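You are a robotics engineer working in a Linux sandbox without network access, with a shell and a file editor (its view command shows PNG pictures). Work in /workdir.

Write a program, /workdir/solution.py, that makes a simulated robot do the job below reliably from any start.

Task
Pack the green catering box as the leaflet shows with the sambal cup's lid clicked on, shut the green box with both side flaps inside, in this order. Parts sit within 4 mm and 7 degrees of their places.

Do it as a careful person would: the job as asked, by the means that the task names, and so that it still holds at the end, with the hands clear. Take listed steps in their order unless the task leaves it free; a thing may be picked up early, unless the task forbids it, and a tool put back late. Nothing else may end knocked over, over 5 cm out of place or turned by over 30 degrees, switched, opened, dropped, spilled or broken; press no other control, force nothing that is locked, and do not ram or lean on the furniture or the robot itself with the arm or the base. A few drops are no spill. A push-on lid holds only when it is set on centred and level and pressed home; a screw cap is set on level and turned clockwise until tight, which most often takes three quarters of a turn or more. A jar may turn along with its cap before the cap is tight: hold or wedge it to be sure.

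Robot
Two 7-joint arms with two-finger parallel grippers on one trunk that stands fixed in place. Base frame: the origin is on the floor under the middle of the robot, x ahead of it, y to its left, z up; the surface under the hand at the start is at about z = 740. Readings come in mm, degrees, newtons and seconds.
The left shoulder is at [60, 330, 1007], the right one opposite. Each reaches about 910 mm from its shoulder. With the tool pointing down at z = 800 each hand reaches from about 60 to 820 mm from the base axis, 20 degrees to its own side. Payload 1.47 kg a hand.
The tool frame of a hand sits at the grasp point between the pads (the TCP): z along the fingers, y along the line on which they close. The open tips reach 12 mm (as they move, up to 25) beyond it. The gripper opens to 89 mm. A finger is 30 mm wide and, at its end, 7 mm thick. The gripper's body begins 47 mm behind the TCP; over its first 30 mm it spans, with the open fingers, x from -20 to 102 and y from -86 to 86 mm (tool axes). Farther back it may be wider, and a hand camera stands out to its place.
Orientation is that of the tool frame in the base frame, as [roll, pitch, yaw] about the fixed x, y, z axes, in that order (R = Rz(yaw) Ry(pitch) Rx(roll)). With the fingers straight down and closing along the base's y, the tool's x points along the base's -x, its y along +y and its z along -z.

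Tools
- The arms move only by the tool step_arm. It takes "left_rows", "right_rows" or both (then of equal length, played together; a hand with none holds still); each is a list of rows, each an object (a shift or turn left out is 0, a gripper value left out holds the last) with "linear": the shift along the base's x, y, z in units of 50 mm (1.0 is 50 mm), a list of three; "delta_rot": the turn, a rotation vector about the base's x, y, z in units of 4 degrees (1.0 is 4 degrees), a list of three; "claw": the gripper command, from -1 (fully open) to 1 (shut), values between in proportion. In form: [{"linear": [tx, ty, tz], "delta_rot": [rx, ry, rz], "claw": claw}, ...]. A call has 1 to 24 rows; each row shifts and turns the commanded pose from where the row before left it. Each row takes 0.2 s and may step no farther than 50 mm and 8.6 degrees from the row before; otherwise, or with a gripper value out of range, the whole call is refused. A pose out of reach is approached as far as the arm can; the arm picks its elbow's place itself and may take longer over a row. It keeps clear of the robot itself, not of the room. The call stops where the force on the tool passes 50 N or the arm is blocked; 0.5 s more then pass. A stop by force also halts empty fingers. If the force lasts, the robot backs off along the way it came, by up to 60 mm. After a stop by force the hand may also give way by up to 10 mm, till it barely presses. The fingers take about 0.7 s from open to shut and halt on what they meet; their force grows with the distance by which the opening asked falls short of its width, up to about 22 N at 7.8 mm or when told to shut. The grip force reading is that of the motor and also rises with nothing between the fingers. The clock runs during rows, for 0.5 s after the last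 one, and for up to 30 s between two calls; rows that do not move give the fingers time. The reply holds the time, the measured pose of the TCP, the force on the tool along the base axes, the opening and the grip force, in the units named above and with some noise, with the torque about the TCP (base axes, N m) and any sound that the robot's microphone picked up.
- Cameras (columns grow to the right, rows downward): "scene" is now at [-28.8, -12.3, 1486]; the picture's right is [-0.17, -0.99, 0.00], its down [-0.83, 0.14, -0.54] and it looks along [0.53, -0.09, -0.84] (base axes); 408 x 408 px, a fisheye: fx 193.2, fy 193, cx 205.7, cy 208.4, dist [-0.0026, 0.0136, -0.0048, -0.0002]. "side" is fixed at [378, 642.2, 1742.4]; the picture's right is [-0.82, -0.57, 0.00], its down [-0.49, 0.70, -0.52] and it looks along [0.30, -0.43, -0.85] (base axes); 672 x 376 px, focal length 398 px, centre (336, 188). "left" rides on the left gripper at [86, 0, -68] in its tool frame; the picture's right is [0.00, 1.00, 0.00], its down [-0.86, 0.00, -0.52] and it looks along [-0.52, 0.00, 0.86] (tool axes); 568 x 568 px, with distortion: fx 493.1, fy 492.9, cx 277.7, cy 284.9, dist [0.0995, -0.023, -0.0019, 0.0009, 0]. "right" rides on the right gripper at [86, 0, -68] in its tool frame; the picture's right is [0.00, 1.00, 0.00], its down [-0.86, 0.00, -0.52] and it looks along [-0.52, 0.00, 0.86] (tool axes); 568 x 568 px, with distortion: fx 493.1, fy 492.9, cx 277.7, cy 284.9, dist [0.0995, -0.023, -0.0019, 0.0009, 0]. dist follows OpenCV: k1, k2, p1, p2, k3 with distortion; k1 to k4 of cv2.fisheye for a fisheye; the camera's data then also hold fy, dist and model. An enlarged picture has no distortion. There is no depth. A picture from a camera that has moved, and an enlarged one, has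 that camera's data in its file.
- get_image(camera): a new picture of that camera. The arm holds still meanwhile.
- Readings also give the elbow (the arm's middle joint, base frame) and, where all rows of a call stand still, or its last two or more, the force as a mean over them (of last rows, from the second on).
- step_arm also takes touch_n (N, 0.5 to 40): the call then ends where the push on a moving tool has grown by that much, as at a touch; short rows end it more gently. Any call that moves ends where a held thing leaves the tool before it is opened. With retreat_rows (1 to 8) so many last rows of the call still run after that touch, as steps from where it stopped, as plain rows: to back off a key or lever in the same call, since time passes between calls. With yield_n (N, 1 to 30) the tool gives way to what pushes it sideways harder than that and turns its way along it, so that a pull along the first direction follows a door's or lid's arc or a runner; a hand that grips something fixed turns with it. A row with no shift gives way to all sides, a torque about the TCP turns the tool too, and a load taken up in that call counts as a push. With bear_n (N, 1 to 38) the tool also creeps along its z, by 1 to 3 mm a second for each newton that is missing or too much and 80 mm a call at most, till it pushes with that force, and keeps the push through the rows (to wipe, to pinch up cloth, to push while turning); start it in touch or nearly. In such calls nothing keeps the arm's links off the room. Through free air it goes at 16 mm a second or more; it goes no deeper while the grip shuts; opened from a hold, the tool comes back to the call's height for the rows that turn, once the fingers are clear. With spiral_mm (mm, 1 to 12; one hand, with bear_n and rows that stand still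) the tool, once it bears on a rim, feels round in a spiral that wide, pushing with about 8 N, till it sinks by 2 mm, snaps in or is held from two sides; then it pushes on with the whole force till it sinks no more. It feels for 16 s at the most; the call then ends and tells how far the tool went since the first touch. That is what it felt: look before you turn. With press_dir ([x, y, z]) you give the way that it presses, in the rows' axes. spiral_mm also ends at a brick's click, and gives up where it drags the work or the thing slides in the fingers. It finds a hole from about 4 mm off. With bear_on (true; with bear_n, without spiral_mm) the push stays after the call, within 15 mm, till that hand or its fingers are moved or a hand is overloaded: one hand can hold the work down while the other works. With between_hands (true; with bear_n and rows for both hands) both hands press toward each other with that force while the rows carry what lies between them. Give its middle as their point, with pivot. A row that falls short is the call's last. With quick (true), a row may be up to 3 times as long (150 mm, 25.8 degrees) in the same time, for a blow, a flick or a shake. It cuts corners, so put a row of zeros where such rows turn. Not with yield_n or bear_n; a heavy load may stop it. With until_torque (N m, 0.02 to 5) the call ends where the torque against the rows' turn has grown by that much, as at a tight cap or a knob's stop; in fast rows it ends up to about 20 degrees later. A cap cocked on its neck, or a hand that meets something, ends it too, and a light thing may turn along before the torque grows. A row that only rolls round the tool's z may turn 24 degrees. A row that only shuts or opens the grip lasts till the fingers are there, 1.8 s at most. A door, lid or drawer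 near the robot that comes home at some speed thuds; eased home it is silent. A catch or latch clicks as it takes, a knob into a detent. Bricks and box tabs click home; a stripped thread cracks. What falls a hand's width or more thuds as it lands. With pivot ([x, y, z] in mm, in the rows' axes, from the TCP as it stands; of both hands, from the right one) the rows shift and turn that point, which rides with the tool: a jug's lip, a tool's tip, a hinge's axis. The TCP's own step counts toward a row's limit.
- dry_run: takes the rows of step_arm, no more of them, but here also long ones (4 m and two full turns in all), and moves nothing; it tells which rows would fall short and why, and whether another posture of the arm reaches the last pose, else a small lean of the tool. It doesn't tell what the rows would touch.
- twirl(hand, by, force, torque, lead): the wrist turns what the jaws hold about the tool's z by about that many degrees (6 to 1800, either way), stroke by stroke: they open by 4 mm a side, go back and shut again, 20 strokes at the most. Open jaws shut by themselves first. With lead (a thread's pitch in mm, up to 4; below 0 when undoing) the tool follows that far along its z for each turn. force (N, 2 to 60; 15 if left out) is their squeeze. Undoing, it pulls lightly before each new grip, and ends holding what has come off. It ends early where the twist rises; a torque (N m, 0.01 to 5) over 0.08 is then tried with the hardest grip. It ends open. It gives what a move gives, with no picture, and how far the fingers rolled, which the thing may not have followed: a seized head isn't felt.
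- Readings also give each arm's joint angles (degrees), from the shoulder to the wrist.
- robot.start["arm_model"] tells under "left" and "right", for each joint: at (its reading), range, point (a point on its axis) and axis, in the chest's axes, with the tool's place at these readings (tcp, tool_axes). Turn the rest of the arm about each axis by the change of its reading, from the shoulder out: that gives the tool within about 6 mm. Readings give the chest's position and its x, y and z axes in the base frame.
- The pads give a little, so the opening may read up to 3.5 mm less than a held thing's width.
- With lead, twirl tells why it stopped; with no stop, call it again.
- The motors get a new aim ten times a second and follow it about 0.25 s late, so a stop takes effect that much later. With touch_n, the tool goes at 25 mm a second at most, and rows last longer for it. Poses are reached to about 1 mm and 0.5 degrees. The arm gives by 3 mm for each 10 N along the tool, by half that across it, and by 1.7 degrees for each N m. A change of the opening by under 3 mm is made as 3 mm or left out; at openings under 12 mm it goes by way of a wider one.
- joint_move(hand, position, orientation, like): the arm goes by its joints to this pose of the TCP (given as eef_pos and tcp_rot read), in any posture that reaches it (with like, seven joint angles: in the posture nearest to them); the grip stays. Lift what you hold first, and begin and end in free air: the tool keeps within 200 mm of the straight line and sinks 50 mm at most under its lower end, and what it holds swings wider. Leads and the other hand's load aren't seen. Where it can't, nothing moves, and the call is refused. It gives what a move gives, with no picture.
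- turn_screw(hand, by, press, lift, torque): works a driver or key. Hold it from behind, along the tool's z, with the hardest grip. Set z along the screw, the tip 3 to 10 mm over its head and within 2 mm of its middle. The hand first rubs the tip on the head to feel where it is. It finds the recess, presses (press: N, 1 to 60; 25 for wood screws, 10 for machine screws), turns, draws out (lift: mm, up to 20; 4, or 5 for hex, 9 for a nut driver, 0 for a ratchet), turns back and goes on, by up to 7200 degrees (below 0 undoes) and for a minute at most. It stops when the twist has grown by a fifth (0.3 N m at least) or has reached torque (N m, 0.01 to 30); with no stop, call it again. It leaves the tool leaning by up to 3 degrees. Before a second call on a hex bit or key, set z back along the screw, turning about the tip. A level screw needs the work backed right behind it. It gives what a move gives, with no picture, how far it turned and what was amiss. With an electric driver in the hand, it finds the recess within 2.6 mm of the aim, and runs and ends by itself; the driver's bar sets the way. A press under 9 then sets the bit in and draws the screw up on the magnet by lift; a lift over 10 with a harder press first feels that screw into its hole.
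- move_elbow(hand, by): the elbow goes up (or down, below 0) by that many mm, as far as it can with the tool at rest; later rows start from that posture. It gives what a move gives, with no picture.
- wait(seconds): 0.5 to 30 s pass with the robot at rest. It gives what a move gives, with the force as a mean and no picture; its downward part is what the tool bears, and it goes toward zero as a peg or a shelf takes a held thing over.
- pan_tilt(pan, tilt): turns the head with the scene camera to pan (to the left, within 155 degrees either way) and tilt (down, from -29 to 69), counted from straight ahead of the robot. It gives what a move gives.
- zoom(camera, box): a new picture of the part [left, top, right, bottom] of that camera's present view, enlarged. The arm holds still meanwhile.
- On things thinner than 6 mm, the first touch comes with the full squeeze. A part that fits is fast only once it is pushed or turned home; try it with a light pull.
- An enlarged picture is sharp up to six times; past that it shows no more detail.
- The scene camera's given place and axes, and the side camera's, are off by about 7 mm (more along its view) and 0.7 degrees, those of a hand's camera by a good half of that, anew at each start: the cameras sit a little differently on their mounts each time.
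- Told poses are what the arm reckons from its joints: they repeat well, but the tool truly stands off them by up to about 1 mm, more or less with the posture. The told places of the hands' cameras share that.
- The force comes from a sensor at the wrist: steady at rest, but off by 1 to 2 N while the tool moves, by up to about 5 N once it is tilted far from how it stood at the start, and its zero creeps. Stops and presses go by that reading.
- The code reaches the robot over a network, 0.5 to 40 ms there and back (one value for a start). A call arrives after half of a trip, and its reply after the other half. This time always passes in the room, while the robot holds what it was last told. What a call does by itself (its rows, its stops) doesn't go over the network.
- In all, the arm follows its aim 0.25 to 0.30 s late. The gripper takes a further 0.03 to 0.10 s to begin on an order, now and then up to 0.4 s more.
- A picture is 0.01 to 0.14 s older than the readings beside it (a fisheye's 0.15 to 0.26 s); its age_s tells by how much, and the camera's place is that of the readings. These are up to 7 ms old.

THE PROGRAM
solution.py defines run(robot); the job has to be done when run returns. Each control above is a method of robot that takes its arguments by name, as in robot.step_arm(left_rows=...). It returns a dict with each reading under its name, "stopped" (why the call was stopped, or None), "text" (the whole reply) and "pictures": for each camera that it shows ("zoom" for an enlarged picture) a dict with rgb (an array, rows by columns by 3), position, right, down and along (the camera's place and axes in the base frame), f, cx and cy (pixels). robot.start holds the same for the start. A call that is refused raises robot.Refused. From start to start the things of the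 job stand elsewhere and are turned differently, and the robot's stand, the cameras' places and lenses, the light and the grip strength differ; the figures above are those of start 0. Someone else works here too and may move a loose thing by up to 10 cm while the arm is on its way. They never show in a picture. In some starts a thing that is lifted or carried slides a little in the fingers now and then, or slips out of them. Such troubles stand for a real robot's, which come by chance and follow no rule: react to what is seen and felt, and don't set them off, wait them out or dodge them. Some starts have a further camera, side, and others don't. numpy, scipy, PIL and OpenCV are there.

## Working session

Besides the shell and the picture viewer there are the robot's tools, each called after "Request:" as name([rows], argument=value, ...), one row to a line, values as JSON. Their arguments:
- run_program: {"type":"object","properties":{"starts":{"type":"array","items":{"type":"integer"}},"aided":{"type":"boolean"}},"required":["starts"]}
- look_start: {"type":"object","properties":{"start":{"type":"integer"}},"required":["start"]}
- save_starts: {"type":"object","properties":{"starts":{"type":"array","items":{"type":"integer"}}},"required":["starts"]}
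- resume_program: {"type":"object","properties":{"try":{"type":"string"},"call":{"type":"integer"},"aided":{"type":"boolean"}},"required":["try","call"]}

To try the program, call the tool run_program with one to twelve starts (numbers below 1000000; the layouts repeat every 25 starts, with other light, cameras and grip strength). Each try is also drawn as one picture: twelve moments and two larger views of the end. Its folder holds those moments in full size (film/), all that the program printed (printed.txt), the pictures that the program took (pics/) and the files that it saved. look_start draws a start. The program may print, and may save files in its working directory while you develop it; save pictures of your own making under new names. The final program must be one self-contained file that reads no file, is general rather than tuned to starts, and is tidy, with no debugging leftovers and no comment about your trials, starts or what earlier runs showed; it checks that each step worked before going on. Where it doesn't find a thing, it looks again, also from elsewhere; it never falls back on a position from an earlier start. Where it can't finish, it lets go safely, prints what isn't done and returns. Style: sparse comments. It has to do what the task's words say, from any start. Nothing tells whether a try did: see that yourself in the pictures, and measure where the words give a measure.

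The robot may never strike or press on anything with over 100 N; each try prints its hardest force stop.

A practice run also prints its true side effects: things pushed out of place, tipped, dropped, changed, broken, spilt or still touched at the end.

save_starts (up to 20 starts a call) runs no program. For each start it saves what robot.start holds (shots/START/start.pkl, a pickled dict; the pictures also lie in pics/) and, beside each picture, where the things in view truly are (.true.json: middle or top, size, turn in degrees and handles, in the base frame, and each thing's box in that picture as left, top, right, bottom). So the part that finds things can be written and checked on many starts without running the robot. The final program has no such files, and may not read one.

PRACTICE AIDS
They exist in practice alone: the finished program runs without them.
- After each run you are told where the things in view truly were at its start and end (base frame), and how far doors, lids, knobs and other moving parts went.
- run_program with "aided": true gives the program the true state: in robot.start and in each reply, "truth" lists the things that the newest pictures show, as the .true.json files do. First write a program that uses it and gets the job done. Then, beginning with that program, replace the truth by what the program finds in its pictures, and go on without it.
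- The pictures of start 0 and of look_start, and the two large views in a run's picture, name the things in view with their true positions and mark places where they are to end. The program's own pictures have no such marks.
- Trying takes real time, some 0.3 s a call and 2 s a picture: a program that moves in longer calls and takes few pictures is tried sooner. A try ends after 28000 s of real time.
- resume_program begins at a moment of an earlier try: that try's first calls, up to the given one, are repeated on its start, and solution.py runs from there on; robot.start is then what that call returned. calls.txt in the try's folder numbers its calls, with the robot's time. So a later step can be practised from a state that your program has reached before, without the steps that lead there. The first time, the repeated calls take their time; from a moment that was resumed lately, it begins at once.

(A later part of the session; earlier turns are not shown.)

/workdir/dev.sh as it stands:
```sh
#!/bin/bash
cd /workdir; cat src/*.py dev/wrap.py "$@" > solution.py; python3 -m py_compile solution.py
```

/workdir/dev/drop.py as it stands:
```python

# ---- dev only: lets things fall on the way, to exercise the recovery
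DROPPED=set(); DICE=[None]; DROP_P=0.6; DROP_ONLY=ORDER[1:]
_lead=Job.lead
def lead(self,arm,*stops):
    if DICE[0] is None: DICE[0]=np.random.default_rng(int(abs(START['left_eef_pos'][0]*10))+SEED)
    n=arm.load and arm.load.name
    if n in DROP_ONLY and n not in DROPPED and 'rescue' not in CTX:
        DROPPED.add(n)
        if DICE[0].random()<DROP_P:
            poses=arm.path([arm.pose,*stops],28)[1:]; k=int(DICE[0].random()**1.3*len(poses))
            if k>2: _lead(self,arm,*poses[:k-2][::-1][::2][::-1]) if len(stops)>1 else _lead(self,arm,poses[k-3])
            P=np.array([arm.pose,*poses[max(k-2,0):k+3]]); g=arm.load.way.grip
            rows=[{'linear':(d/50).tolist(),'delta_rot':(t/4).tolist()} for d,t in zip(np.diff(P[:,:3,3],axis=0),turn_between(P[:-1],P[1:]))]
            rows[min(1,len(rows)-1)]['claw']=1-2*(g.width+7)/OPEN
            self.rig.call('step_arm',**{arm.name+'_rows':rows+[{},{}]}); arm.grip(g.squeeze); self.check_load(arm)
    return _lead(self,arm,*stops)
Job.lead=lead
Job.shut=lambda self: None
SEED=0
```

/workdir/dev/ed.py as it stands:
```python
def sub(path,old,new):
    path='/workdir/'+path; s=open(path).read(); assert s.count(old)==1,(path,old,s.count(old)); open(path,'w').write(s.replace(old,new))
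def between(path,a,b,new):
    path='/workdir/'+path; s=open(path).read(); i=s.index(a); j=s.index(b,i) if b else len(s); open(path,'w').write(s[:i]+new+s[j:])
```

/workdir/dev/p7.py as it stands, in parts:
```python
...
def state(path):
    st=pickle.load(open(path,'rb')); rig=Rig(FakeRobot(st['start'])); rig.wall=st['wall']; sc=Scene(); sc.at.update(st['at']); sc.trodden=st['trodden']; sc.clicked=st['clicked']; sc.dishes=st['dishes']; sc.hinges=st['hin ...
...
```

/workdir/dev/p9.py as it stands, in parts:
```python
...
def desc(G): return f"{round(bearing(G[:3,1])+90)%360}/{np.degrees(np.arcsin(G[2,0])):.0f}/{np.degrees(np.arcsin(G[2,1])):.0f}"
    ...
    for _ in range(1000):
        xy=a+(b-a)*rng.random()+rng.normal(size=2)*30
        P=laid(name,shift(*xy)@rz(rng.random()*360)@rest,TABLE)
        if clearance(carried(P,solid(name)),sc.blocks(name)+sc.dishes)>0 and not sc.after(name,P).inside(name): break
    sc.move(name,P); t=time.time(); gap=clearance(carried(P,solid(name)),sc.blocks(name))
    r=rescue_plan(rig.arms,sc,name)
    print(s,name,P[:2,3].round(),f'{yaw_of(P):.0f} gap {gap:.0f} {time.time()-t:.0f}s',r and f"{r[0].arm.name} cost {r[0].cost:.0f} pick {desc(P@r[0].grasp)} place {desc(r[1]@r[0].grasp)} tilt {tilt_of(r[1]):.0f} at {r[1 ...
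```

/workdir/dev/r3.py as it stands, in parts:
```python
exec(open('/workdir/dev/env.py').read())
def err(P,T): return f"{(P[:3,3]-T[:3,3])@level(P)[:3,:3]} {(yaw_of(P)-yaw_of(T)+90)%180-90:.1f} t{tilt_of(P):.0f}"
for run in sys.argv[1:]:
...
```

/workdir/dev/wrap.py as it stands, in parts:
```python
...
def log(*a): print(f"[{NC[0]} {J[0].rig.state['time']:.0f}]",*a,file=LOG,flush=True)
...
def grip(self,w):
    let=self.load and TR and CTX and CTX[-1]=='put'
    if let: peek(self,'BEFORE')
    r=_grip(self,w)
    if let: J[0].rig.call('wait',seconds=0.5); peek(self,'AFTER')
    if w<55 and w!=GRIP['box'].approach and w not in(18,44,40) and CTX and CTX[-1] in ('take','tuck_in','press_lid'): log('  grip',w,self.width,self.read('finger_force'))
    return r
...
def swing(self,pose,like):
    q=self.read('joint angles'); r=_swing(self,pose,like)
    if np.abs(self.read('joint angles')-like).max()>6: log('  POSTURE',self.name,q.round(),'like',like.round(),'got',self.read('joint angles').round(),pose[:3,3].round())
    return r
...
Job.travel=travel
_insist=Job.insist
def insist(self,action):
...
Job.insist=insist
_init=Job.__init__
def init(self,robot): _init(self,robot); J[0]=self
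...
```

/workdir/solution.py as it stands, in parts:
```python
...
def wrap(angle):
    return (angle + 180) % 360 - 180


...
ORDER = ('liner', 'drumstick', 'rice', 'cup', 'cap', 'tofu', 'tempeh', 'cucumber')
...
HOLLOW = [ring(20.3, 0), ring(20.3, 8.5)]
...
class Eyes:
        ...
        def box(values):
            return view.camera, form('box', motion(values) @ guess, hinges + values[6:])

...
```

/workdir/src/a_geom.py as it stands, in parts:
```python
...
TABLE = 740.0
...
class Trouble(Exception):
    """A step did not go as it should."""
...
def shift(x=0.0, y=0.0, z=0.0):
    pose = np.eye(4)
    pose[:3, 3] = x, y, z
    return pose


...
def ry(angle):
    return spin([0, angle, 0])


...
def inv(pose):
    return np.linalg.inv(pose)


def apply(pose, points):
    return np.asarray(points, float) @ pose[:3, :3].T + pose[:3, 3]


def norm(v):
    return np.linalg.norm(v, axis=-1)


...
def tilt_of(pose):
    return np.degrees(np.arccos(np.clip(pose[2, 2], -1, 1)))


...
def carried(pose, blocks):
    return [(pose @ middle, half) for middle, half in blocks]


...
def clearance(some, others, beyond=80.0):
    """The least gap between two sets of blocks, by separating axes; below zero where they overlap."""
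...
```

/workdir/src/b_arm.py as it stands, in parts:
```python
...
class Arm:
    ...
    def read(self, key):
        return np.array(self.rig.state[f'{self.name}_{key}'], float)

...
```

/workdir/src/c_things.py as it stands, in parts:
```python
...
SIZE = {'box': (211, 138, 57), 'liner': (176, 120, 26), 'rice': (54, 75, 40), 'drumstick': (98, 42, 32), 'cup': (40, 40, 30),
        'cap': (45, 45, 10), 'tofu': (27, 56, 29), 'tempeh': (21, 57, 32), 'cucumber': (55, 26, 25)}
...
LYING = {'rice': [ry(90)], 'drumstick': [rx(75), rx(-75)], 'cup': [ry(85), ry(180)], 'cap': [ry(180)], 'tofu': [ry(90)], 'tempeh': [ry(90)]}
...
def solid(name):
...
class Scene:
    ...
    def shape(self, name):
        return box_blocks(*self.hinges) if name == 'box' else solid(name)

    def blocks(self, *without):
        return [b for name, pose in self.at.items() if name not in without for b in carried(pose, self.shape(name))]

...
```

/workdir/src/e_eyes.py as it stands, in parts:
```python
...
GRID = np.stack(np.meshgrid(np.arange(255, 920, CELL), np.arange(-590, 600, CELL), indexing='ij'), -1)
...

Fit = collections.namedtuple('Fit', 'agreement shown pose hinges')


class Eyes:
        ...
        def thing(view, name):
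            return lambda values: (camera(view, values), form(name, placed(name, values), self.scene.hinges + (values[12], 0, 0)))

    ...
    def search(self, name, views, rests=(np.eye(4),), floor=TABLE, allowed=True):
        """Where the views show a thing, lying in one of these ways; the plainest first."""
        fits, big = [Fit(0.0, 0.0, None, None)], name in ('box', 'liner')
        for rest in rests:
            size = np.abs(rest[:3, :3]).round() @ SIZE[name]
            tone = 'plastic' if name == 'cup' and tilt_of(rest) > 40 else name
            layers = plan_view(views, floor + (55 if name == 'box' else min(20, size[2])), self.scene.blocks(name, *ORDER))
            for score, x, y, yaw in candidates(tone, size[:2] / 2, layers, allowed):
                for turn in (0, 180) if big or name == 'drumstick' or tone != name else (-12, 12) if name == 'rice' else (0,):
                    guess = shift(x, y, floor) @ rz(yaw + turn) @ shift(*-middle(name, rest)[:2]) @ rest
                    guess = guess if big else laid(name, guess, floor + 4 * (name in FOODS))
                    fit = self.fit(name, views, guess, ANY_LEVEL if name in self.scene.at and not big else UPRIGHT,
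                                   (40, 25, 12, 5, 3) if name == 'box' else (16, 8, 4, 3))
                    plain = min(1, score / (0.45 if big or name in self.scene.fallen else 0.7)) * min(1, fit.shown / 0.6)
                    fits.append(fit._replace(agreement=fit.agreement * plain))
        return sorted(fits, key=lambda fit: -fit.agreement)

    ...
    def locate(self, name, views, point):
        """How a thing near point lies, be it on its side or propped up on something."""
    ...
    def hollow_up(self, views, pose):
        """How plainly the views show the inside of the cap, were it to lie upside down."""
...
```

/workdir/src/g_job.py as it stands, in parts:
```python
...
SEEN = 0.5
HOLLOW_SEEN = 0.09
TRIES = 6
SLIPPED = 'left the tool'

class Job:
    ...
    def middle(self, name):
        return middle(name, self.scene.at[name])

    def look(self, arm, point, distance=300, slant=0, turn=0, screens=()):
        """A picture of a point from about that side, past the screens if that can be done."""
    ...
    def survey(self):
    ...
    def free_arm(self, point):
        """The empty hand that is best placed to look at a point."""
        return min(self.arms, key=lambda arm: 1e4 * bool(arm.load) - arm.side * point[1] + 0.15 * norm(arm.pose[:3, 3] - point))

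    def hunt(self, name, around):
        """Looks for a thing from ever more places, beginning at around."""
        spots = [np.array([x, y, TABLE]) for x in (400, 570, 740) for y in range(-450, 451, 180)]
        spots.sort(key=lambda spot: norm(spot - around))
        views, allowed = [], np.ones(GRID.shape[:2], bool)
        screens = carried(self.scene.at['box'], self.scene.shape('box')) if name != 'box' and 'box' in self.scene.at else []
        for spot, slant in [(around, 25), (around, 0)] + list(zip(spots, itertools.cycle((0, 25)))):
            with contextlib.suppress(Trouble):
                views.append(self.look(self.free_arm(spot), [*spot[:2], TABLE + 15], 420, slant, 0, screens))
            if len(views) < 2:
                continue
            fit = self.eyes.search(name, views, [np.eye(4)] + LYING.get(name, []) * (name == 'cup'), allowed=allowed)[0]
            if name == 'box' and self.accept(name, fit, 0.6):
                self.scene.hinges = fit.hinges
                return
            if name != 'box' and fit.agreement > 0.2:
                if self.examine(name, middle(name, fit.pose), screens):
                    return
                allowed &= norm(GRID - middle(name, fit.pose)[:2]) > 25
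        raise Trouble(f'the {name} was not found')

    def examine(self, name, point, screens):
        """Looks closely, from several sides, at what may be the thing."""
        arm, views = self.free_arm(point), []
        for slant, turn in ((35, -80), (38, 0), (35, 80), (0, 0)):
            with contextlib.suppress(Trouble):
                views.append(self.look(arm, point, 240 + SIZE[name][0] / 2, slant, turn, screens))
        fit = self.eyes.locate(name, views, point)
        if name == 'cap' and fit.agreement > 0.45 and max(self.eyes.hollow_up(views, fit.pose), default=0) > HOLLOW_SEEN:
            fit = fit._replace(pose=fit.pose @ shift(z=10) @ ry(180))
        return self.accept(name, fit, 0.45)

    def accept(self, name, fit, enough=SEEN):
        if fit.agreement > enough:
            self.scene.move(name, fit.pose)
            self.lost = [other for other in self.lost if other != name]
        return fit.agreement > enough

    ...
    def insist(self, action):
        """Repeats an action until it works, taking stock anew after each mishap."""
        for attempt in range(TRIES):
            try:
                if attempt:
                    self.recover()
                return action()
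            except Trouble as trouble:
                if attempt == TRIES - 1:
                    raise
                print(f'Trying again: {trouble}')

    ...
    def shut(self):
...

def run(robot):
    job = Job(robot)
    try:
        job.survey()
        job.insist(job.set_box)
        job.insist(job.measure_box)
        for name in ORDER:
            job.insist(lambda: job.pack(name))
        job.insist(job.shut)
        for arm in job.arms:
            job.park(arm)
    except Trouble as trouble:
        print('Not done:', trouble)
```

```bash
cd /workdir; python3 - <<'EOF'
exec(open('dev/ed.py').read())
between('src/g_job.py',"    def hunt(self","    def accept(self",'''    def hunt(self, name, around):
        """Looks for a thing from ever more places, beginning at around."""
        spots = [np.array([x, y, TABLE]) for x in (400, 570, 740) for y in range(-450, 451, 180)]
        spots.sort(key=lambda spot: norm(spot - around))
        views, allowed, best = [], np.ones(GRID.shape[:2], bool), NO_FIT
        screens = carried(self.scene.at['box'], self.scene.shape('box')) if name != 'box' and 'box' in self.scene.at else []
        for spot, slant in [(around, 25), (around, 0)] + list(zip(spots, itertools.cycle((0, 25)))):
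            with contextlib.suppress(Trouble):
                views.append(self.look(self.free_arm(spot), [*spot[:2], TABLE + 15], 420, slant, 0, screens))
            if len(views) < 2:
                continue
            fit = self.eyes.search(name, views, [np.eye(4)] + LYING.get(name, []) * (name == 'cup'), allowed=allowed)[0]
            if name != 'box' and fit.agreement > 0.2:
                allowed &= norm(GRID - middle(name, fit.pose)[:2]) > 25
                fit = self.examine(name, middle(name, fit.pose), screens)
            best = max(best, fit, key=lambda fit: fit.agreement)
            if self.accept(name, best, 0.65 - 0.01 * len(views)):
                self.scene.hinges = best.hinges if name == 'box' else self.scene.hinges
                return
        raise Trouble(f'the {name} was not found')

    def examine(self, name, point, screens):
        """Looks closely, from several sides, at what may be the thing."""
        arm, views = self.free_arm(point), []
        for slant, turn in ((35, -80), (38, 0), (35, 80), (0, 0)):
            with contextlib.suppress(Trouble):
                views.append(self.look(arm, point, 240 + SIZE[name][0] / 2, slant, turn, screens))
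        fit = self.eyes.locate(name, views, point)
        if name == 'cap' and fit.agreement > SEEN and max(self.eyes.hollow_up(views, fit.pose), default=0) > HOLLOW_SEEN:
            return fit._replace(pose=fit.pose @ shift(z=10) @ ry(180))
        return fit

''')
s=open('src/e_eyes.py').read().replace("Fit(0.0, 0.0, None, None)","NO_FIT").replace("Fit = collections.namedtuple('Fit', 'agreement shown pose hinges')\n","Fit = collections.namedtuple('Fit', 'agreement shown pose hinges')\nNO_FIT = Fit(0.0, 0.0, None, None)\n"); open('src/e_eyes.py','w').write(s)
sub('src/g_job.py',"if attempt == TRIES - 1:","if attempt == TRIES - 1 or self.rig.state['time'] > PATIENCE:")
sub('src/g_job.py',"TRIES = 6\n","TRIES = 8\nPATIENCE = 4500\n")
sub('dev/p9.py',"""        xy=a+(b-a)*rng.random()+rng.normal(size=2)*30
""","""        xy=a+(b-a)*rng.random()+rng.normal(size=2)*40
""")
sub('dev/p9.py',"if clearance(carried(P,solid(name)),sc.blocks(name)+sc.dishes)>0 and","if 0<clearance(carried(P,solid(name)),sc.blocks(name)+sc.dishes) and clearance(carried(P,solid(name)),sc.blocks(name))<float(os.environ.get('GAP',99)) and")
sub('dev/p9.py',"""r and f"{r[0].arm.name} cost {r[0].cost:.0f} pick {desc(P@r[0].grasp)} place {desc(r[1]@r[0].grasp)} tilt {tilt_of(r[1]):.0f} at {r[1][:3,3].round()} w {r[0].grip.width:.0f}/{r[0].grip.approach:.0f} out {r[0].out}\"""","""f'{tilt_of(P):.0f}',r and f"c{r[0].cost:.0f} {desc(P@r[0].grasp)} > {tilt_of(r[1]):.0f} w{r[0].grip.width:.0f}\"""")
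sub('dev/p9.py',"print(s,name,P[:2,3].round(),","print(s,name[:4],apply(inv(sc.at['box']),P[:3,3])[:2].round(),")
EOF
export OMP_NUM_THREADS=1 OPENBLAS_NUM_THREADS=1 GAP=10; (timeout 300 python3 dev/p9.py 3 21 > /tmp/a.txt 2>&1 &); timeout 300 python3 dev/p9.py 4 21 > /tmp/b.txt 2>&1; sleep 5; cat /tmp/a.txt /tmp/b.txt
```

```text
20 rice [-112.  121.] -119 gap 7 19s 90 c69 331/-38/0 > 90 w36
2 drum [-58. 281.] -119 gap 8 8s 75 c20 61/-0/0 > 75 w31
16 cup [225. 103.] 23 gap 6 3s 180 c42 323/-38/0 > 86 w40
10 cap [58. 94.] -42 gap 8 1s 180 None
19 tofu [-10.  98.] -80 gap 5 1s 90 None
12 temp [65. 99.] 96 gap 4 1s 90 None
13 cucu [127.  91.] 180 gap 7 1s 0 c64 90/62/0 > 4 w54
9 rice [-108.   66.] 83 gap 3 2s 90 c45 263/62/0 > 2 w73
4 drum [-113.   62.] -178 gap 6 1s 75 c134 2/-32/30 > 16 w35
5 cup [194.  35.] 60 gap 5 4s 85 c29 240/-38/0 > 85 w40
16 cap [120.  47.] -179 gap 1 1s 180 None
12 tofu [ 48. 106.] 163 gap 7 1s 90 None
18 rice [-157.  -14.] -11 gap 8 2s 90 c24 79/-38/0 > 90 w36
23 drum [-137.   17.] -178 gap 5 5s 75 None
23 cup [ 80. 100.] -172 gap 2 4s 85 None
1 cap [57. 87.] 106 gap 0 1s 180 None
5 tofu [-33.  95.] 77 gap 2 1s 90 None
7 temp [-11. 107.] -106 gap 7 6s 90 None
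0 cucu [26. 80.] -90 gap 2 1s 0 None
9 rice [-89.  89.] 51 gap 2 0s 90 c61 231/62/0 > 2 w73
20 drum [-110.  115.] -14 gap 1 5s 75 None
0 cup [64. 93.] -132 gap 7 24s 180 c43 3/-38/0 > 86 w40
7 cap [53. 88.] -51 gap 1 0s 180 None
20 tofu [ 24. 102.] 97 gap 1 1s 90 None
10 temp [13. 70.] 6 gap 2 1s 90 None
10 cucu [100.  93.] 123 gap 3 1s 0 None
1 rice [-132.  112.] -91 gap 5 2s 90 c41 359/-30/0 > 90 w36
16 drum [-34. 104.] -46 gap 2 4s 75 None
24 cup [17. 90.] 130 gap 4 10s 180 c46 355/-38/0 > 86 w40
9 cap [130.  36.] 154 gap 9 1s 180 None
17 tofu [105.  35.] -97 gap 1 1s 90 None
15 temp [ 48. 103.] 162 gap 1 1s 90 None
8 cucu [98. 99.] 19 gap 5 1s 0 None
```

```bash
cd /workdir; python3 - <<'EOF'
exec(open('dev/ed.py').read())
between('src/g_job.py',"\n\ndef run(robot):",None,'''
    def withdraw(self):
        """Lets go of whatever is held, and takes both hands clear."""
        for action, arm in itertools.product((self.back_off, self.unload, self.park), self.arms):
            with contextlib.suppress(Trouble):
                action(arm)


def run(robot):
    job = Job(robot)
    steps = {'stand the box ready': job.set_box, 'measure the box': job.measure_box,
             **{f'pack the {name}': functools.partial(job.pack, name) for name in ORDER}, 'shut the box': job.shut}
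    try:
        job.survey()
        for title in list(steps):
            job.insist(steps[title])
            del steps[title]
        print('The box is packed and shut.')
    except Trouble as trouble:
        print(f'Giving up: {trouble}. Not done: {", ".join(steps)}.')
    job.withdraw()
''')
between('dev/wrap.py',"_insist=Job.insist","_init=Job.__init__","")
sub('dev/wrap.py',"    if np.abs(self.read('joint angles')-like).max()>6:","    if np.abs(self.read('joint angles')-like).max()>25:")
EOF
cat > dev/g.sh <<'EOF'
#!/bin/bash
# short digest of a run's logs
for d in /workdir/runs/$1_start${2:-*}; do echo "== ${d##*_start} $(( ($(stat -c %Y $d/log.txt)-$(stat -c %Y $d/solution.py))/60 ))min"
grep -E "LOCATE|HOLLOW|RESCUE|SLIP|NOWAY|TROUBLE in (pack|shut|set_box|recover)|MOVED|POSTURE|Error" $d/log.txt | grep -v "slipped out" | sed -E "s/\['pack', //; s/ from \[[^]]*\]//; s/ \[7[0-9.]*, [0-9.]*\] box.*//; s/ out \[.*//; s/\.0([], ])/\1/g; s/  +/ /g; s/^\[([0-9]+) [0-9]+\]/\1/" | cut -c1-130 | head -${N:-24}; done
EOF
chmod +x dev/g.sh; ./dev.sh dev/drop.py
```

```text
(no output)
```

Request:
run_program(starts=[22,23,24,3,7,9], aided=true)

```text
start 22: the program ran to its end; ended at 1069 s after 889 calls; force stops 0; side effects: none; picture: runs/044_start22/film.png
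truly, at the start (base frame, mm): green catering box middle [551.0, -87.0, 769.0], turned 23.0 degrees; divided liner middle [512.0, 119.0, 753.0], turned -20.0 degrees; paper rice parcel middle [722.0, 272.0, 764.0], turned -85.0 degrees; baby cucumber middle [742.0, -296.0, 756.0], turned 14.0 degrees; fried drumstick middle [732.0, 163.0, 760.0], turned -77.0 degrees; sambal cup middle [434.0, -311.0, 755.0], turned -46.0 degrees; fried tofu middle [769.0, -355.0, 758.0], turned -71.0 degrees; fried tempeh middle [795.0, -412.0, 760.0], turned -62.0 degrees; sambal cup lid middle [599.0, -251.0, 745.0], turned -68.0 degrees; box lid middle [518.0, -7.0, 865.0], turned to -8.1 degrees (shut 97.0, open 0.0); lid side flap middle [405.0, -57.0, 856.0], turned to -0.0 degrees (shut 101.0, open 0.0); lid side flap middle [632.0, 38.0, 856.0], turned to -0.0 degrees (shut 101.0, open 0.0); shallow steel dish middle [769.0, -355.0, 746.0], turned -66.0 degrees; shallow steel dish middle [728.0, 207.0, 746.0], turned -85.0 degrees
truly, at the end (base frame, mm): green catering box middle [430.0, 1.0, 769.0], turned -90.0 degrees; divided liner middle [429.0, 1.0, 754.0], turned -90.0 degrees; paper rice parcel middle [448.0, 57.0, 763.0], turned 90.0 degrees; baby cucumber middle [388.0, 58.0, 756.0], turned -90.0 degrees; fried drumstick middle [464.0, -29.0, 760.0], turned -91.0 degrees; sambal cup middle [405.0, 1.0, 758.0], turned 70.0 degrees; fried tofu middle [404.0, -42.0, 758.0], turned -87.0 degrees; fried tempeh middle [405.0, -72.0, 759.0], turned 95.0 degrees; sambal cup lid middle [405.0, 1.0, 772.0], turned -42.0 degrees; lid side flap middle [516.0, 124.0, 856.0], turned to -0.1 degrees (shut 101.0, open 0.0); lid side flap middle [517.0, -121.0, 856.0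], turned to -0.1 degrees (shut 101.0, open 0.0); box lid middle [519.0, 1.0, 864.0], turned to -10.0 degrees (shut 97.0, open 0.0)
truly, parts that move: box lid turns from 97 (shut) to 0 (open) degrees: -8.1 at the start, -10 to -8.1 on the way, -10 at the end; lid side flap turns from 101 (shut) to 0 (open) degrees: -0 at the start, -0 to -0 on the way, -0 at the end; lid side flap turns from 101 (shut) to 0 (open) degrees: -0 at the start, -0 to -0 on the way, -0 at the end; lid side flap turns from 101 (shut) to 0 (open) degrees: -0 at the start, -0 to -0 on the way, -0 at the end; lid side flap turns from 101 (shut) to 0 (open) degrees: -0 at the start, -0 to -0 on the way, -0 at the end; lid side flap turns from 101 (shut) to 0 (open) degrees: -0 at the start, -0 to -0 on the way, -0 at the end; lid side flap turns from 101 (shut) to 0 (open) degrees: -0 at the start, -0 to -0 on the way, -0 at the end; lid side flap turns from 101 (shut) to 0 (open) degrees: -0 at the start, -0 to -0 on the way, -0 at the end
Trying again: the rice slipped out of the fingers
Trying again: the cap slipped out of the fingers
Trying again: the tofu slipped out of the fingers
Trying again: the tofu slipped out of the fingers
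Trying again: the tempeh slipped out of the fingers
Trying again: the cucumber slipped out of the fingers
The box is packed and shut.
t=1069 cpu=60 line[-0.  -1.  -0.5]0 drum[-0.9  0.5 -0.5]-1 rice[-0.2  0.3 -1.5]0 cup[-0.4 -0.5 -1.5] cap[-0.4 -0.5 -0.5] tofu[ 0.6 -1.  -1. ]3 temp[ 0.2  0.  -1.5]5 cucu[-1.4 -1.2 -1. ]-0

start 23: the program ran to its end; ended at 610 s after 376 calls; force stops 0; side effects: none; picture: runs/044_start23/film.png
truly, at the start (base frame, mm): green catering box middle [417.0, 98.0, 769.0], turned -111.0 degrees; divided liner middle [459.0, 361.0, 753.0], turned 3.0 degrees; paper rice parcel middle [730.0, 368.0, 764.0], turned -95.0 degrees; baby cucumber middle [604.0, -73.0, 756.0], turned -9.0 degrees; fried drumstick middle [720.0, 259.0, 760.0], turned -87.0 degrees; sambal cup middle [797.0, -142.0, 755.0], turned -89.0 degrees; fried tofu middle [605.0, -138.0, 758.0], turned -94.0 degrees; fried tempeh middle [607.0, -201.0, 760.0], turned -85.0 degrees; sambal cup lid middle [401.0, -198.0, 745.0], turned 141.0 degrees; lid side flap middle [450.0, -47.0, 856.0], turned to -0.0 degrees (shut 101.0, open 0.0); lid side flap middle [540.0, 182.0, 856.0], turned to -0.0 degrees (shut 101.0, open 0.0); box lid middle [497.0, 67.0, 865.0], turned to -8.1 degrees (shut 97.0, open 0.0); shallow steel dish middle [605.0, -138.0, 746.0], turned -89.0 degrees; shallow steel dish middle [724.0, 304.0, 746.0], turned -95.0 degrees
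truly, at the end (base frame, mm): green catering box middle [401.0, 0.0, 769.0], turned -90.0 degrees; divided liner middle [401.0, 0.0, 754.0], turned -91.0 degrees; paper rice parcel middle [419.0, 56.0, 763.0], turned 90.0 degrees; baby cucumber middle [604.0, -73.0, 756.0], turned -9.0 degrees; fried drumstick middle [435.0, -29.0, 755.0], turned -93.0 degrees; sambal cup middle [414.0, -123.0, 759.0], turned -38.0 degrees; fried tofu middle [605.0, -138.0, 758.0], turned -94.0 degrees; fried tempeh middle [606.0, -200.0, 760.0], turned -84.0 degrees; sambal cup lid middle [359.0, -193.0, 745.0], turned 156.0 degrees; lid side flap middle [487.0, 122.0, 856.0], turned to -0.0 degrees (shut 101.0, open 0.0); lid side flap middle [486.0, -123.0, 856.0], turned to -0.0 degrees (shut 101.0, open 0.0); box lid middle [489.0, 0.0, 864.0], turned to -9.3 degrees (shut 97.0, open 0.0)
truly, parts that move: lid side flap turns from 101 (shut) to 0 (open) degrees: -0 at the start, -0 to -0 on the way, -0 at the end; lid side flap turns from 101 (shut) to 0 (open) degrees: -0 at the start, -0 to -0 on the way, -0 at the end; box lid turns from 97 (shut) to 0 (open) degrees: -8.1 at the start, -9.3 to -8.1 on the way, -9.3 at the end; lid side flap turns from 101 (shut) to 0 (open) degrees: -0 at the start, -0 to -0 on the way, -0 at the end; lid side flap turns from 101 (shut) to 0 (open) degrees: -0 at the start, -0 to -0 on the way, -0 at the end; lid side flap turns from 101 (shut) to 0 (open) degrees: -0 at the start, -0 to -0 on the way, -0 at the end; lid side flap turns from 101 (shut) to 0 (open) degrees: -0 at the start, -0 to -0 on the way, -0 at the end; lid side flap turns from 101 (shut) to 0 (open) degrees: -0 at the start, -0 to -0 on the way, -0 at the end
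Trying again: the drumstick slipped out of the fingers
Trying again: the cup slipped out of the fingers
Trying again: the cup is out of reach
Trying again: the cup is out of reach
Trying again: the cup is out of reach
Trying again: the cup is out of reach
Trying again: the cup is out of reach
Trying again: the cup is out of reach
Giving up: the cup is out of reach. Not done: pack the cup, pack the cap, pack the tofu, pack the tempeh, pack the cucumber, shut the box.
t=610 cpu=102 line[ 0.   0.  -0.5]-1 drum[-1.9  0.5 -5.5]-3 rice[-0.2  0.3 -1.5]0 cup[122.6  37.5  -0.5] cap[192.6 -17.5 -27.5] tofu[ 95.6 229.   -1. ]-4 temp[127.2 230.   -0.5]6 cucu[128.6 243.8  -1. ]81

start 24: the program ran to its end; ended at 1486 s after 1109 calls; force stops 0; side effects: none; picture: runs/044_start24/film.png
truly, at the start (base frame, mm): green catering box middle [500.0, 120.0, 769.0], turned -163.0 degrees; divided liner middle [553.0, 425.0, 753.0], turned -94.0 degrees; paper rice parcel middle [740.0, 405.0, 764.0], turned -98.0 degrees; baby cucumber middle [680.0, -134.0, 756.0], turned -28.0 degrees; fried drumstick middle [724.0, 296.0, 760.0], turned -90.0 degrees; sambal cup middle [644.0, -20.0, 755.0], turned -107.0 degrees; fried tofu middle [661.0, -196.0, 758.0], turned -113.0 degrees; fried tempeh middle [642.0, -256.0, 760.0], turned -104.0 degrees; sambal cup lid middle [798.0, -308.0, 745.0], turned -151.0 degrees; lid side flap middle [408.0, 4.0, 856.0], turned to -0.0 degrees (shut 101.0, open 0.0); box lid middle [525.0, 38.0, 865.0], turned to -8.1 degrees (shut 97.0, open 0.0); lid side flap middle [642.0, 76.0, 856.0], turned to -0.0 degrees (shut 101.0, open 0.0); shallow steel dish middle [661.0, -196.0, 746.0], turned -108.0 degrees
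truly, at the end (base frame, mm): green catering box middle [420.0, 9.0, 769.0], turned -97.0 degrees; divided liner middle [419.0, 9.0, 754.0], turned -97.0 degrees; paper rice parcel middle [444.0, 62.0, 763.0], turned 84.0 degrees; baby cucumber middle [385.0, 69.0, 756.0], turned 82.0 degrees; fried drumstick middle [449.0, -26.0, 760.0], turned -94.0 degrees; sambal cup middle [395.0, 13.0, 758.0], turned 85.0 degrees; fried tofu middle [391.0, -30.0, 758.0], turned -94.0 degrees; fried tempeh middle [385.0, -61.0, 759.0], turned 83.0 degrees; sambal cup lid middle [395.0, 13.0, 772.0], turned -30.0 degrees; lid side flap middle [502.0, -124.0, 851.0], turned to -0.2 degrees (shut 101.0, open 0.0); lid side flap middle [531.0, 120.0, 851.0], turned to -0.2 degrees (shut 101.0, open 0.0); box lid middle [521.0, -3.0, 859.0], turned to -21.0 degrees (shut 97.0, open 0.0)
truly, parts that move: lid side flap turns from 101 (shut) to 0 (open) degrees: -0 at the start, -0 to -0 on the way, -0 at the end; box lid turns from 97 (shut) to 0 (open) degrees: -8.1 at the start, -21 to -8.1 on the way, -21 at the end; lid side flap turns from 101 (shut) to 0 (open) degrees: -0 at the start, -0 to -0 on the way, -0 at the end; lid side flap turns from 101 (shut) to 0 (open) degrees: -0 at the start, -0 to -0 on the way, -0 at the end; lid side flap turns from 101 (shut) to 0 (open) degrees: -0 at the start, -0 to -0 on the way, -0 at the end; lid side flap turns from 101 (shut) to 0 (open) degrees: -0 at the start, -0 to -0 on the way, -0 at the end; lid side flap turns from 101 (shut) to 0 (open) degrees: -0 at the start, -0 to -0 on the way, -0 at the end; lid side flap turns from 101 (shut) to 0 (open) degrees: -0 at the start, -0 to -0 on the way, -0 at the end
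Trying again: the box slipped out of the fingers
Trying again: the drumstick slipped out of the fingers
Trying again: the drumstick slipped out of the fingers
Trying again: the rice slipped out of the fingers
Trying again: the cup slipped out of the fingers
Trying again: the cap slipped out of the fingers
Trying again: the tempeh slipped out of the fingers
Trying again: the cucumber slipped out of the fingers
The box is packed and shut.
t=1486 cpu=121 line[ 0.1 -1.  -0.5]0 drum[ 0.3 -0.5 -0.5]3 rice[ 0.3 -0.3 -1.5]1 cup[-1.3 -0.8 -1.5] cap[-1.3 -0.8 -0.5] tofu[-0.2  1.  -1. ]3 temp[ 0.9 -1.2 -1.5]0 cucu[ 0.3 -1.3 -1. ]-1

start 3: the program ran to its end; ended at 946 s after 747 calls; force stops 0; side effects: none; picture: runs/044_start3/film.png
truly, at the start (base frame, mm): green catering box middle [506.0, 7.0, 769.0], turned 111.0 degrees; divided liner middle [439.0, 311.0, 753.0], turned 115.0 degrees; paper rice parcel middle [726.0, 358.0, 764.0], turned -106.0 degrees; baby cucumber middle [679.0, -246.0, 756.0], turned 12.0 degrees; fried drumstick middle [696.0, 252.0, 760.0], turned -98.0 degrees; sambal cup middle [438.0, -223.0, 755.0], turned -96.0 degrees; fried tofu middle [703.0, -306.0, 758.0], turned -73.0 degrees; fried tempeh middle [727.0, -364.0, 760.0], turned -64.0 degrees; sambal cup lid middle [505.0, -176.0, 745.0], turned -8.0 degrees; box lid middle [426.0, -24.0, 865.0], turned to -8.1 degrees (shut 97.0, open 0.0); lid side flap middle [472.0, -138.0, 856.0], turned to -0.0 degrees (shut 101.0, open 0.0); lid side flap middle [384.0, 92.0, 856.0], turned to -0.0 degrees (shut 101.0, open 0.0)
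truly, at the end (base frame, mm): green catering box middle [462.0, 1.0, 769.0], turned -74.0 degrees; divided liner middle [460.0, 1.0, 754.0], turned -74.0 degrees; paper rice parcel middle [461.0, 59.0, 763.0], turned -73.0 degrees; baby cucumber middle [407.0, 43.0, 756.0], turned -77.0 degrees; fried drumstick middle [503.0, -19.0, 760.0], turned -75.0 degrees; sambal cup middle [437.0, -5.0, 758.0], turned 59.0 degrees; fried tofu middle [449.0, -47.0, 758.0], turned -73.0 degrees; fried tempeh middle [456.0, -77.0, 759.0], turned -71.0 degrees; sambal cup lid middle [437.0, -5.0, 772.0], turned -25.0 degrees; lid side flap middle [513.0, 143.0, 855.0], turned to -0.1 degrees (shut 101.0, open 0.0); lid side flap middle [580.0, -93.0, 855.0], turned to -0.1 degrees (shut 101.0, open 0.0); box lid middle [549.0, 26.0, 863.0], turned to -11.2 degrees (shut 97.0, open 0.0)
truly, parts that move: box lid turns from 97 (shut) to 0 (open) degrees: -8.1 at the start, -11.2 to -8.1 on the way, -11.2 at the end; lid side flap turns from 101 (shut) to 0 (open) degrees: -0 at the start, -0 to -0 on the way, -0 at the end; lid side flap turns from 101 (shut) to 0 (open) degrees: -0 at the start, -0 to -0 on the way, -0 at the end; lid side flap turns from 101 (shut) to 0 (open) degrees: -0 at the start, -0 to -0 on the way, -0 at the end; lid side flap turns from 101 (shut) to 0 (open) degrees: -0 at the start, -0 to -0 on the way, -0 at the end; lid side flap turns from 101 (shut) to 0 (open) degrees: -0 at the start, -0 to -0 on the way, -0 at the end; lid side flap turns from 101 (shut) to 0 (open) degrees: -0 at the start, -0 to -0 on the way, -0 at the end; lid side flap turns from 101 (shut) to 0 (open) degrees: -0 at the start, -0 to -0 on the way, -0 at the end
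Trying again: the rice slipped out of the fingers
Trying again: the cup slipped out of the fingers
Trying again: the cap slipped out of the fingers
Trying again: the tofu slipped out of the fingers
Trying again: the tempeh slipped out of the fingers
Trying again: the cucumber slipped out of the fingers
The box is packed and shut.
t=946 cpu=60 line[-0.6 -1.9 -0.5]0 drum[-0.4  0.4 -0.5]-1 rice[-0.2 -2.7 -1.5]1 cup[-1.5 -1.2 -1.5] cap[-1.5 -1.2 -0.5] tofu[ 0.2 -0.7 -1. ]1 temp[ 0.5 -2.3 -1.5]3 cucu[ 0.1 -0.5 -1. ]-3

start 7: the program ran to its end; ended at 1264 s after 1024 calls; force stops 0; side effects: none; picture: runs/044_start7/film.png
truly, at the start (base frame, mm): green catering box middle [572.0, 22.0, 769.0], turned -91.0 degrees; divided liner middle [423.0, 340.0, 753.0], turned -163.0 degrees; paper rice parcel middle [718.0, 375.0, 764.0], turned -89.0 degrees; baby cucumber middle [787.0, -109.0, 756.0], turned -25.0 degrees; fried drumstick middle [719.0, 265.0, 760.0], turned -81.0 degrees; sambal cup middle [488.0, -226.0, 755.0], turned -159.0 degrees; fried tofu middle [771.0, -172.0, 758.0], turned -110.0 degrees; fried tempeh middle [754.0, -233.0, 760.0], turned -101.0 degrees; sambal cup lid middle [581.0, -344.0, 745.0], turned 122.0 degrees; lid side flap middle [654.0, -103.0, 856.0], turned to -0.0 degrees (shut 101.0, open 0.0); lid side flap middle [658.0, 143.0, 856.0], turned to -0.0 degrees (shut 101.0, open 0.0); box lid middle [658.0, 20.0, 865.0], turned to -8.1 degrees (shut 97.0, open 0.0); shallow steel dish middle [771.0, -172.0, 746.0], turned -105.0 degrees; shallow steel dish middle [719.0, 310.0, 746.0], turned -89.0 degrees
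truly, at the end (base frame, mm): green catering box middle [432.0, 1.0, 769.0], turned -91.0 degrees; divided liner middle [433.0, 0.0, 754.0], turned -91.0 degrees; paper rice parcel middle [451.0, 56.0, 763.0], turned -91.0 degrees; baby cucumber middle [392.0, 59.0, 756.0], turned 82.0 degrees; fried drumstick middle [467.0, -31.0, 760.0], turned -93.0 degrees; sambal cup middle [408.0, 2.0, 758.0], turned 164.0 degrees; fried tofu middle [406.0, -41.0, 758.0], turned 89.0 degrees; fried tempeh middle [405.0, -71.0, 759.0], turned -87.0 degrees; sambal cup lid middle [408.0, 2.0, 772.0], turned -136.0 degrees; lid side flap middle [516.0, -124.0, 855.0], turned to -0.1 degrees (shut 101.0, open 0.0); lid side flap middle [521.0, 122.0, 855.0], turned to -0.1 degrees (shut 101.0, open 0.0); box lid middle [521.0, -1.0, 864.0], turned to -10.3 degrees (shut 97.0, open 0.0)
truly, parts that move: lid side flap turns from 101 (shut) to 0 (open) degrees: -0 at the start, -0 to -0 on the way, -0 at the end; lid side flap turns from 101 (shut) to 0 (open) degrees: -0 at the start, -0 to -0 on the way, -0 at the end; box lid turns from 97 (shut) to 0 (open) degrees: -8.1 at the start, -10.3 to -8.1 on the way, -10.3 at the end; lid side flap turns from 101 (shut) to 0 (open) degrees: -0 at the start, -0 to -0 on the way, -0 at the end; lid side flap turns from 101 (shut) to 0 (open) degrees: -0 at the start, -0 to -0 on the way, -0 at the end; lid side flap turns from 101 (shut) to 0 (open) degrees: -0 at the start, -0 to -0 on the way, -0 at the end; lid side flap turns from 101 (shut) to 0 (open) degrees: -0 at the start, -0 to -0 on the way, -0 at the end; lid side flap turns from 101 (shut) to 0 (open) degrees: -0 at the start, -0 to -0 on the way, -0 at the end
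Trying again: the rice slipped out of the fingers
Trying again: the cup slipped out of the fingers
Trying again: the cap slipped out of the fingers
Trying again: the tempeh slipped out of the fingers
Trying again: the cucumber slipped out of the fingers
The box is packed and shut.
t=1264 cpu=86 line[ 1.   1.  -0.5]0 drum[ 0.5  2.1 -0.5]-2 rice[ 0.5  0.3 -1.5]0 cup[-1.   0.5 -1.5] cap[-1.   0.5 -0.5] tofu[ 0.  -0.3 -1. ]0 temp[-0.3 -0.7 -1.5]4 cucu[-1.7 -0.2 -1. ]-7

start 9: the program ran to its end; ended at 1276 s after 990 calls; force stops 0; side effects: meal tofu broken; picture: runs/044_start9/film.png
truly, at the start (base frame, mm): green catering box middle [513.0, -25.0, 769.0], turned 26.0 degrees; divided liner middle [457.0, 224.0, 753.0], turned -152.0 degrees; paper rice parcel middle [727.0, 370.0, 764.0], turned -88.0 degrees; baby cucumber middle [654.0, -207.0, 756.0], turned -13.0 degrees; fried drumstick middle [731.0, 260.0, 760.0], turned -80.0 degrees; sambal cup middle [769.0, -41.0, 755.0], turned 76.0 degrees; fried tofu middle [651.0, -272.0, 758.0], turned -98.0 degrees; fried tempeh middle [648.0, -335.0, 760.0], turned -89.0 degrees; sambal cup lid middle [471.0, -265.0, 745.0], turned 83.0 degrees; box lid middle [475.0, 53.0, 865.0], turned to -8.1 degrees (shut 97.0, open 0.0); lid side flap middle [366.0, -2.0, 856.0], turned to -0.0 degrees (shut 101.0, open 0.0); lid side flap middle [587.0, 104.0, 856.0], turned to -0.0 degrees (shut 101.0, open 0.0)
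truly, at the end (base frame, mm): green catering box middle [432.0, -34.0, 769.0], turned -90.0 degrees; divided liner middle [431.0, -35.0, 754.0], turned -90.0 degrees; paper rice parcel middle [449.0, 21.0, 763.0], turned 91.0 degrees; baby cucumber middle [390.0, 21.0, 756.0], turned 85.0 degrees; fried drumstick middle [466.0, -65.0, 760.0], turned -89.0 degrees; sambal cup middle [407.0, -36.0, 758.0], turned 142.0 degrees; fried tofu middle [407.0, -77.0, 758.0], turned -87.0 degrees; fried tempeh middle [407.0, -108.0, 759.0], turned 90.0 degrees; sambal cup lid middle [407.0, -36.0, 772.0], turned -158.0 degrees; lid side flap middle [520.0, -156.0, 855.0], turned to -0.1 degrees (shut 101.0, open 0.0); lid side flap middle [518.0, 89.0, 855.0], turned to -0.1 degrees (shut 101.0, open 0.0); box lid middle [522.0, -33.0, 863.0], turned to -11.1 degrees (shut 97.0, open 0.0)
truly, parts that move: box lid turns from 97 (shut) to 0 (open) degrees: -8.1 at the start, -11.1 to -8.1 on the way, -11.1 at the end; lid side flap turns from 101 (shut) to 0 (open) degrees: -0 at the start, -0 to -0 on the way, -0 at the end; lid side flap turns from 101 (shut) to 0 (open) degrees: -0 at the start, -0 to -0 on the way, -0 at the end; lid side flap turns from 101 (shut) to 0 (open) degrees: -0 at the start, -0 to -0 on the way, -0 at the end; lid side flap turns from 101 (shut) to 0 (open) degrees: -0 at the start, -0 to -0 on the way, -0 at the end; lid side flap turns from 101 (shut) to 0 (open) degrees: -0 at the start, -0 to -0 on the way, -0 at the end; lid side flap turns from 101 (shut) to 0 (open) degrees: -0 at the start, -0 to -0 on the way, -0 at the end; lid side flap turns from 101 (shut) to 0 (open) degrees: -0 at the start, -0 to -0 on the way, -0 at the end
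Trying again: the rice slipped out of the fingers
Trying again: the rice slipped out of the fingers
Trying again: the rice is not where it was
Trying again: the rice slipped out of the fingers
Trying again: the cup slipped out of the fingers
Trying again: the tofu slipped out of the fingers
Trying again: the tempeh slipped out of the fingers
The box is packed and shut.
t=1276 cpu=79 line[ 1.  -1.  -0.5]0 drum[ 0.1  0.5 -0.5]1 rice[ 0.8 -0.7 -1.5]1 cup[ 1.6 -0.5 -1.5] cap[ 1.6 -0.5 -0.5] tofu[ 0.6  0.  -1. ]3 temp[ 1.2  0.  -1.5]0 cucu[ 0.6 -1.2 -1. ]-5
```

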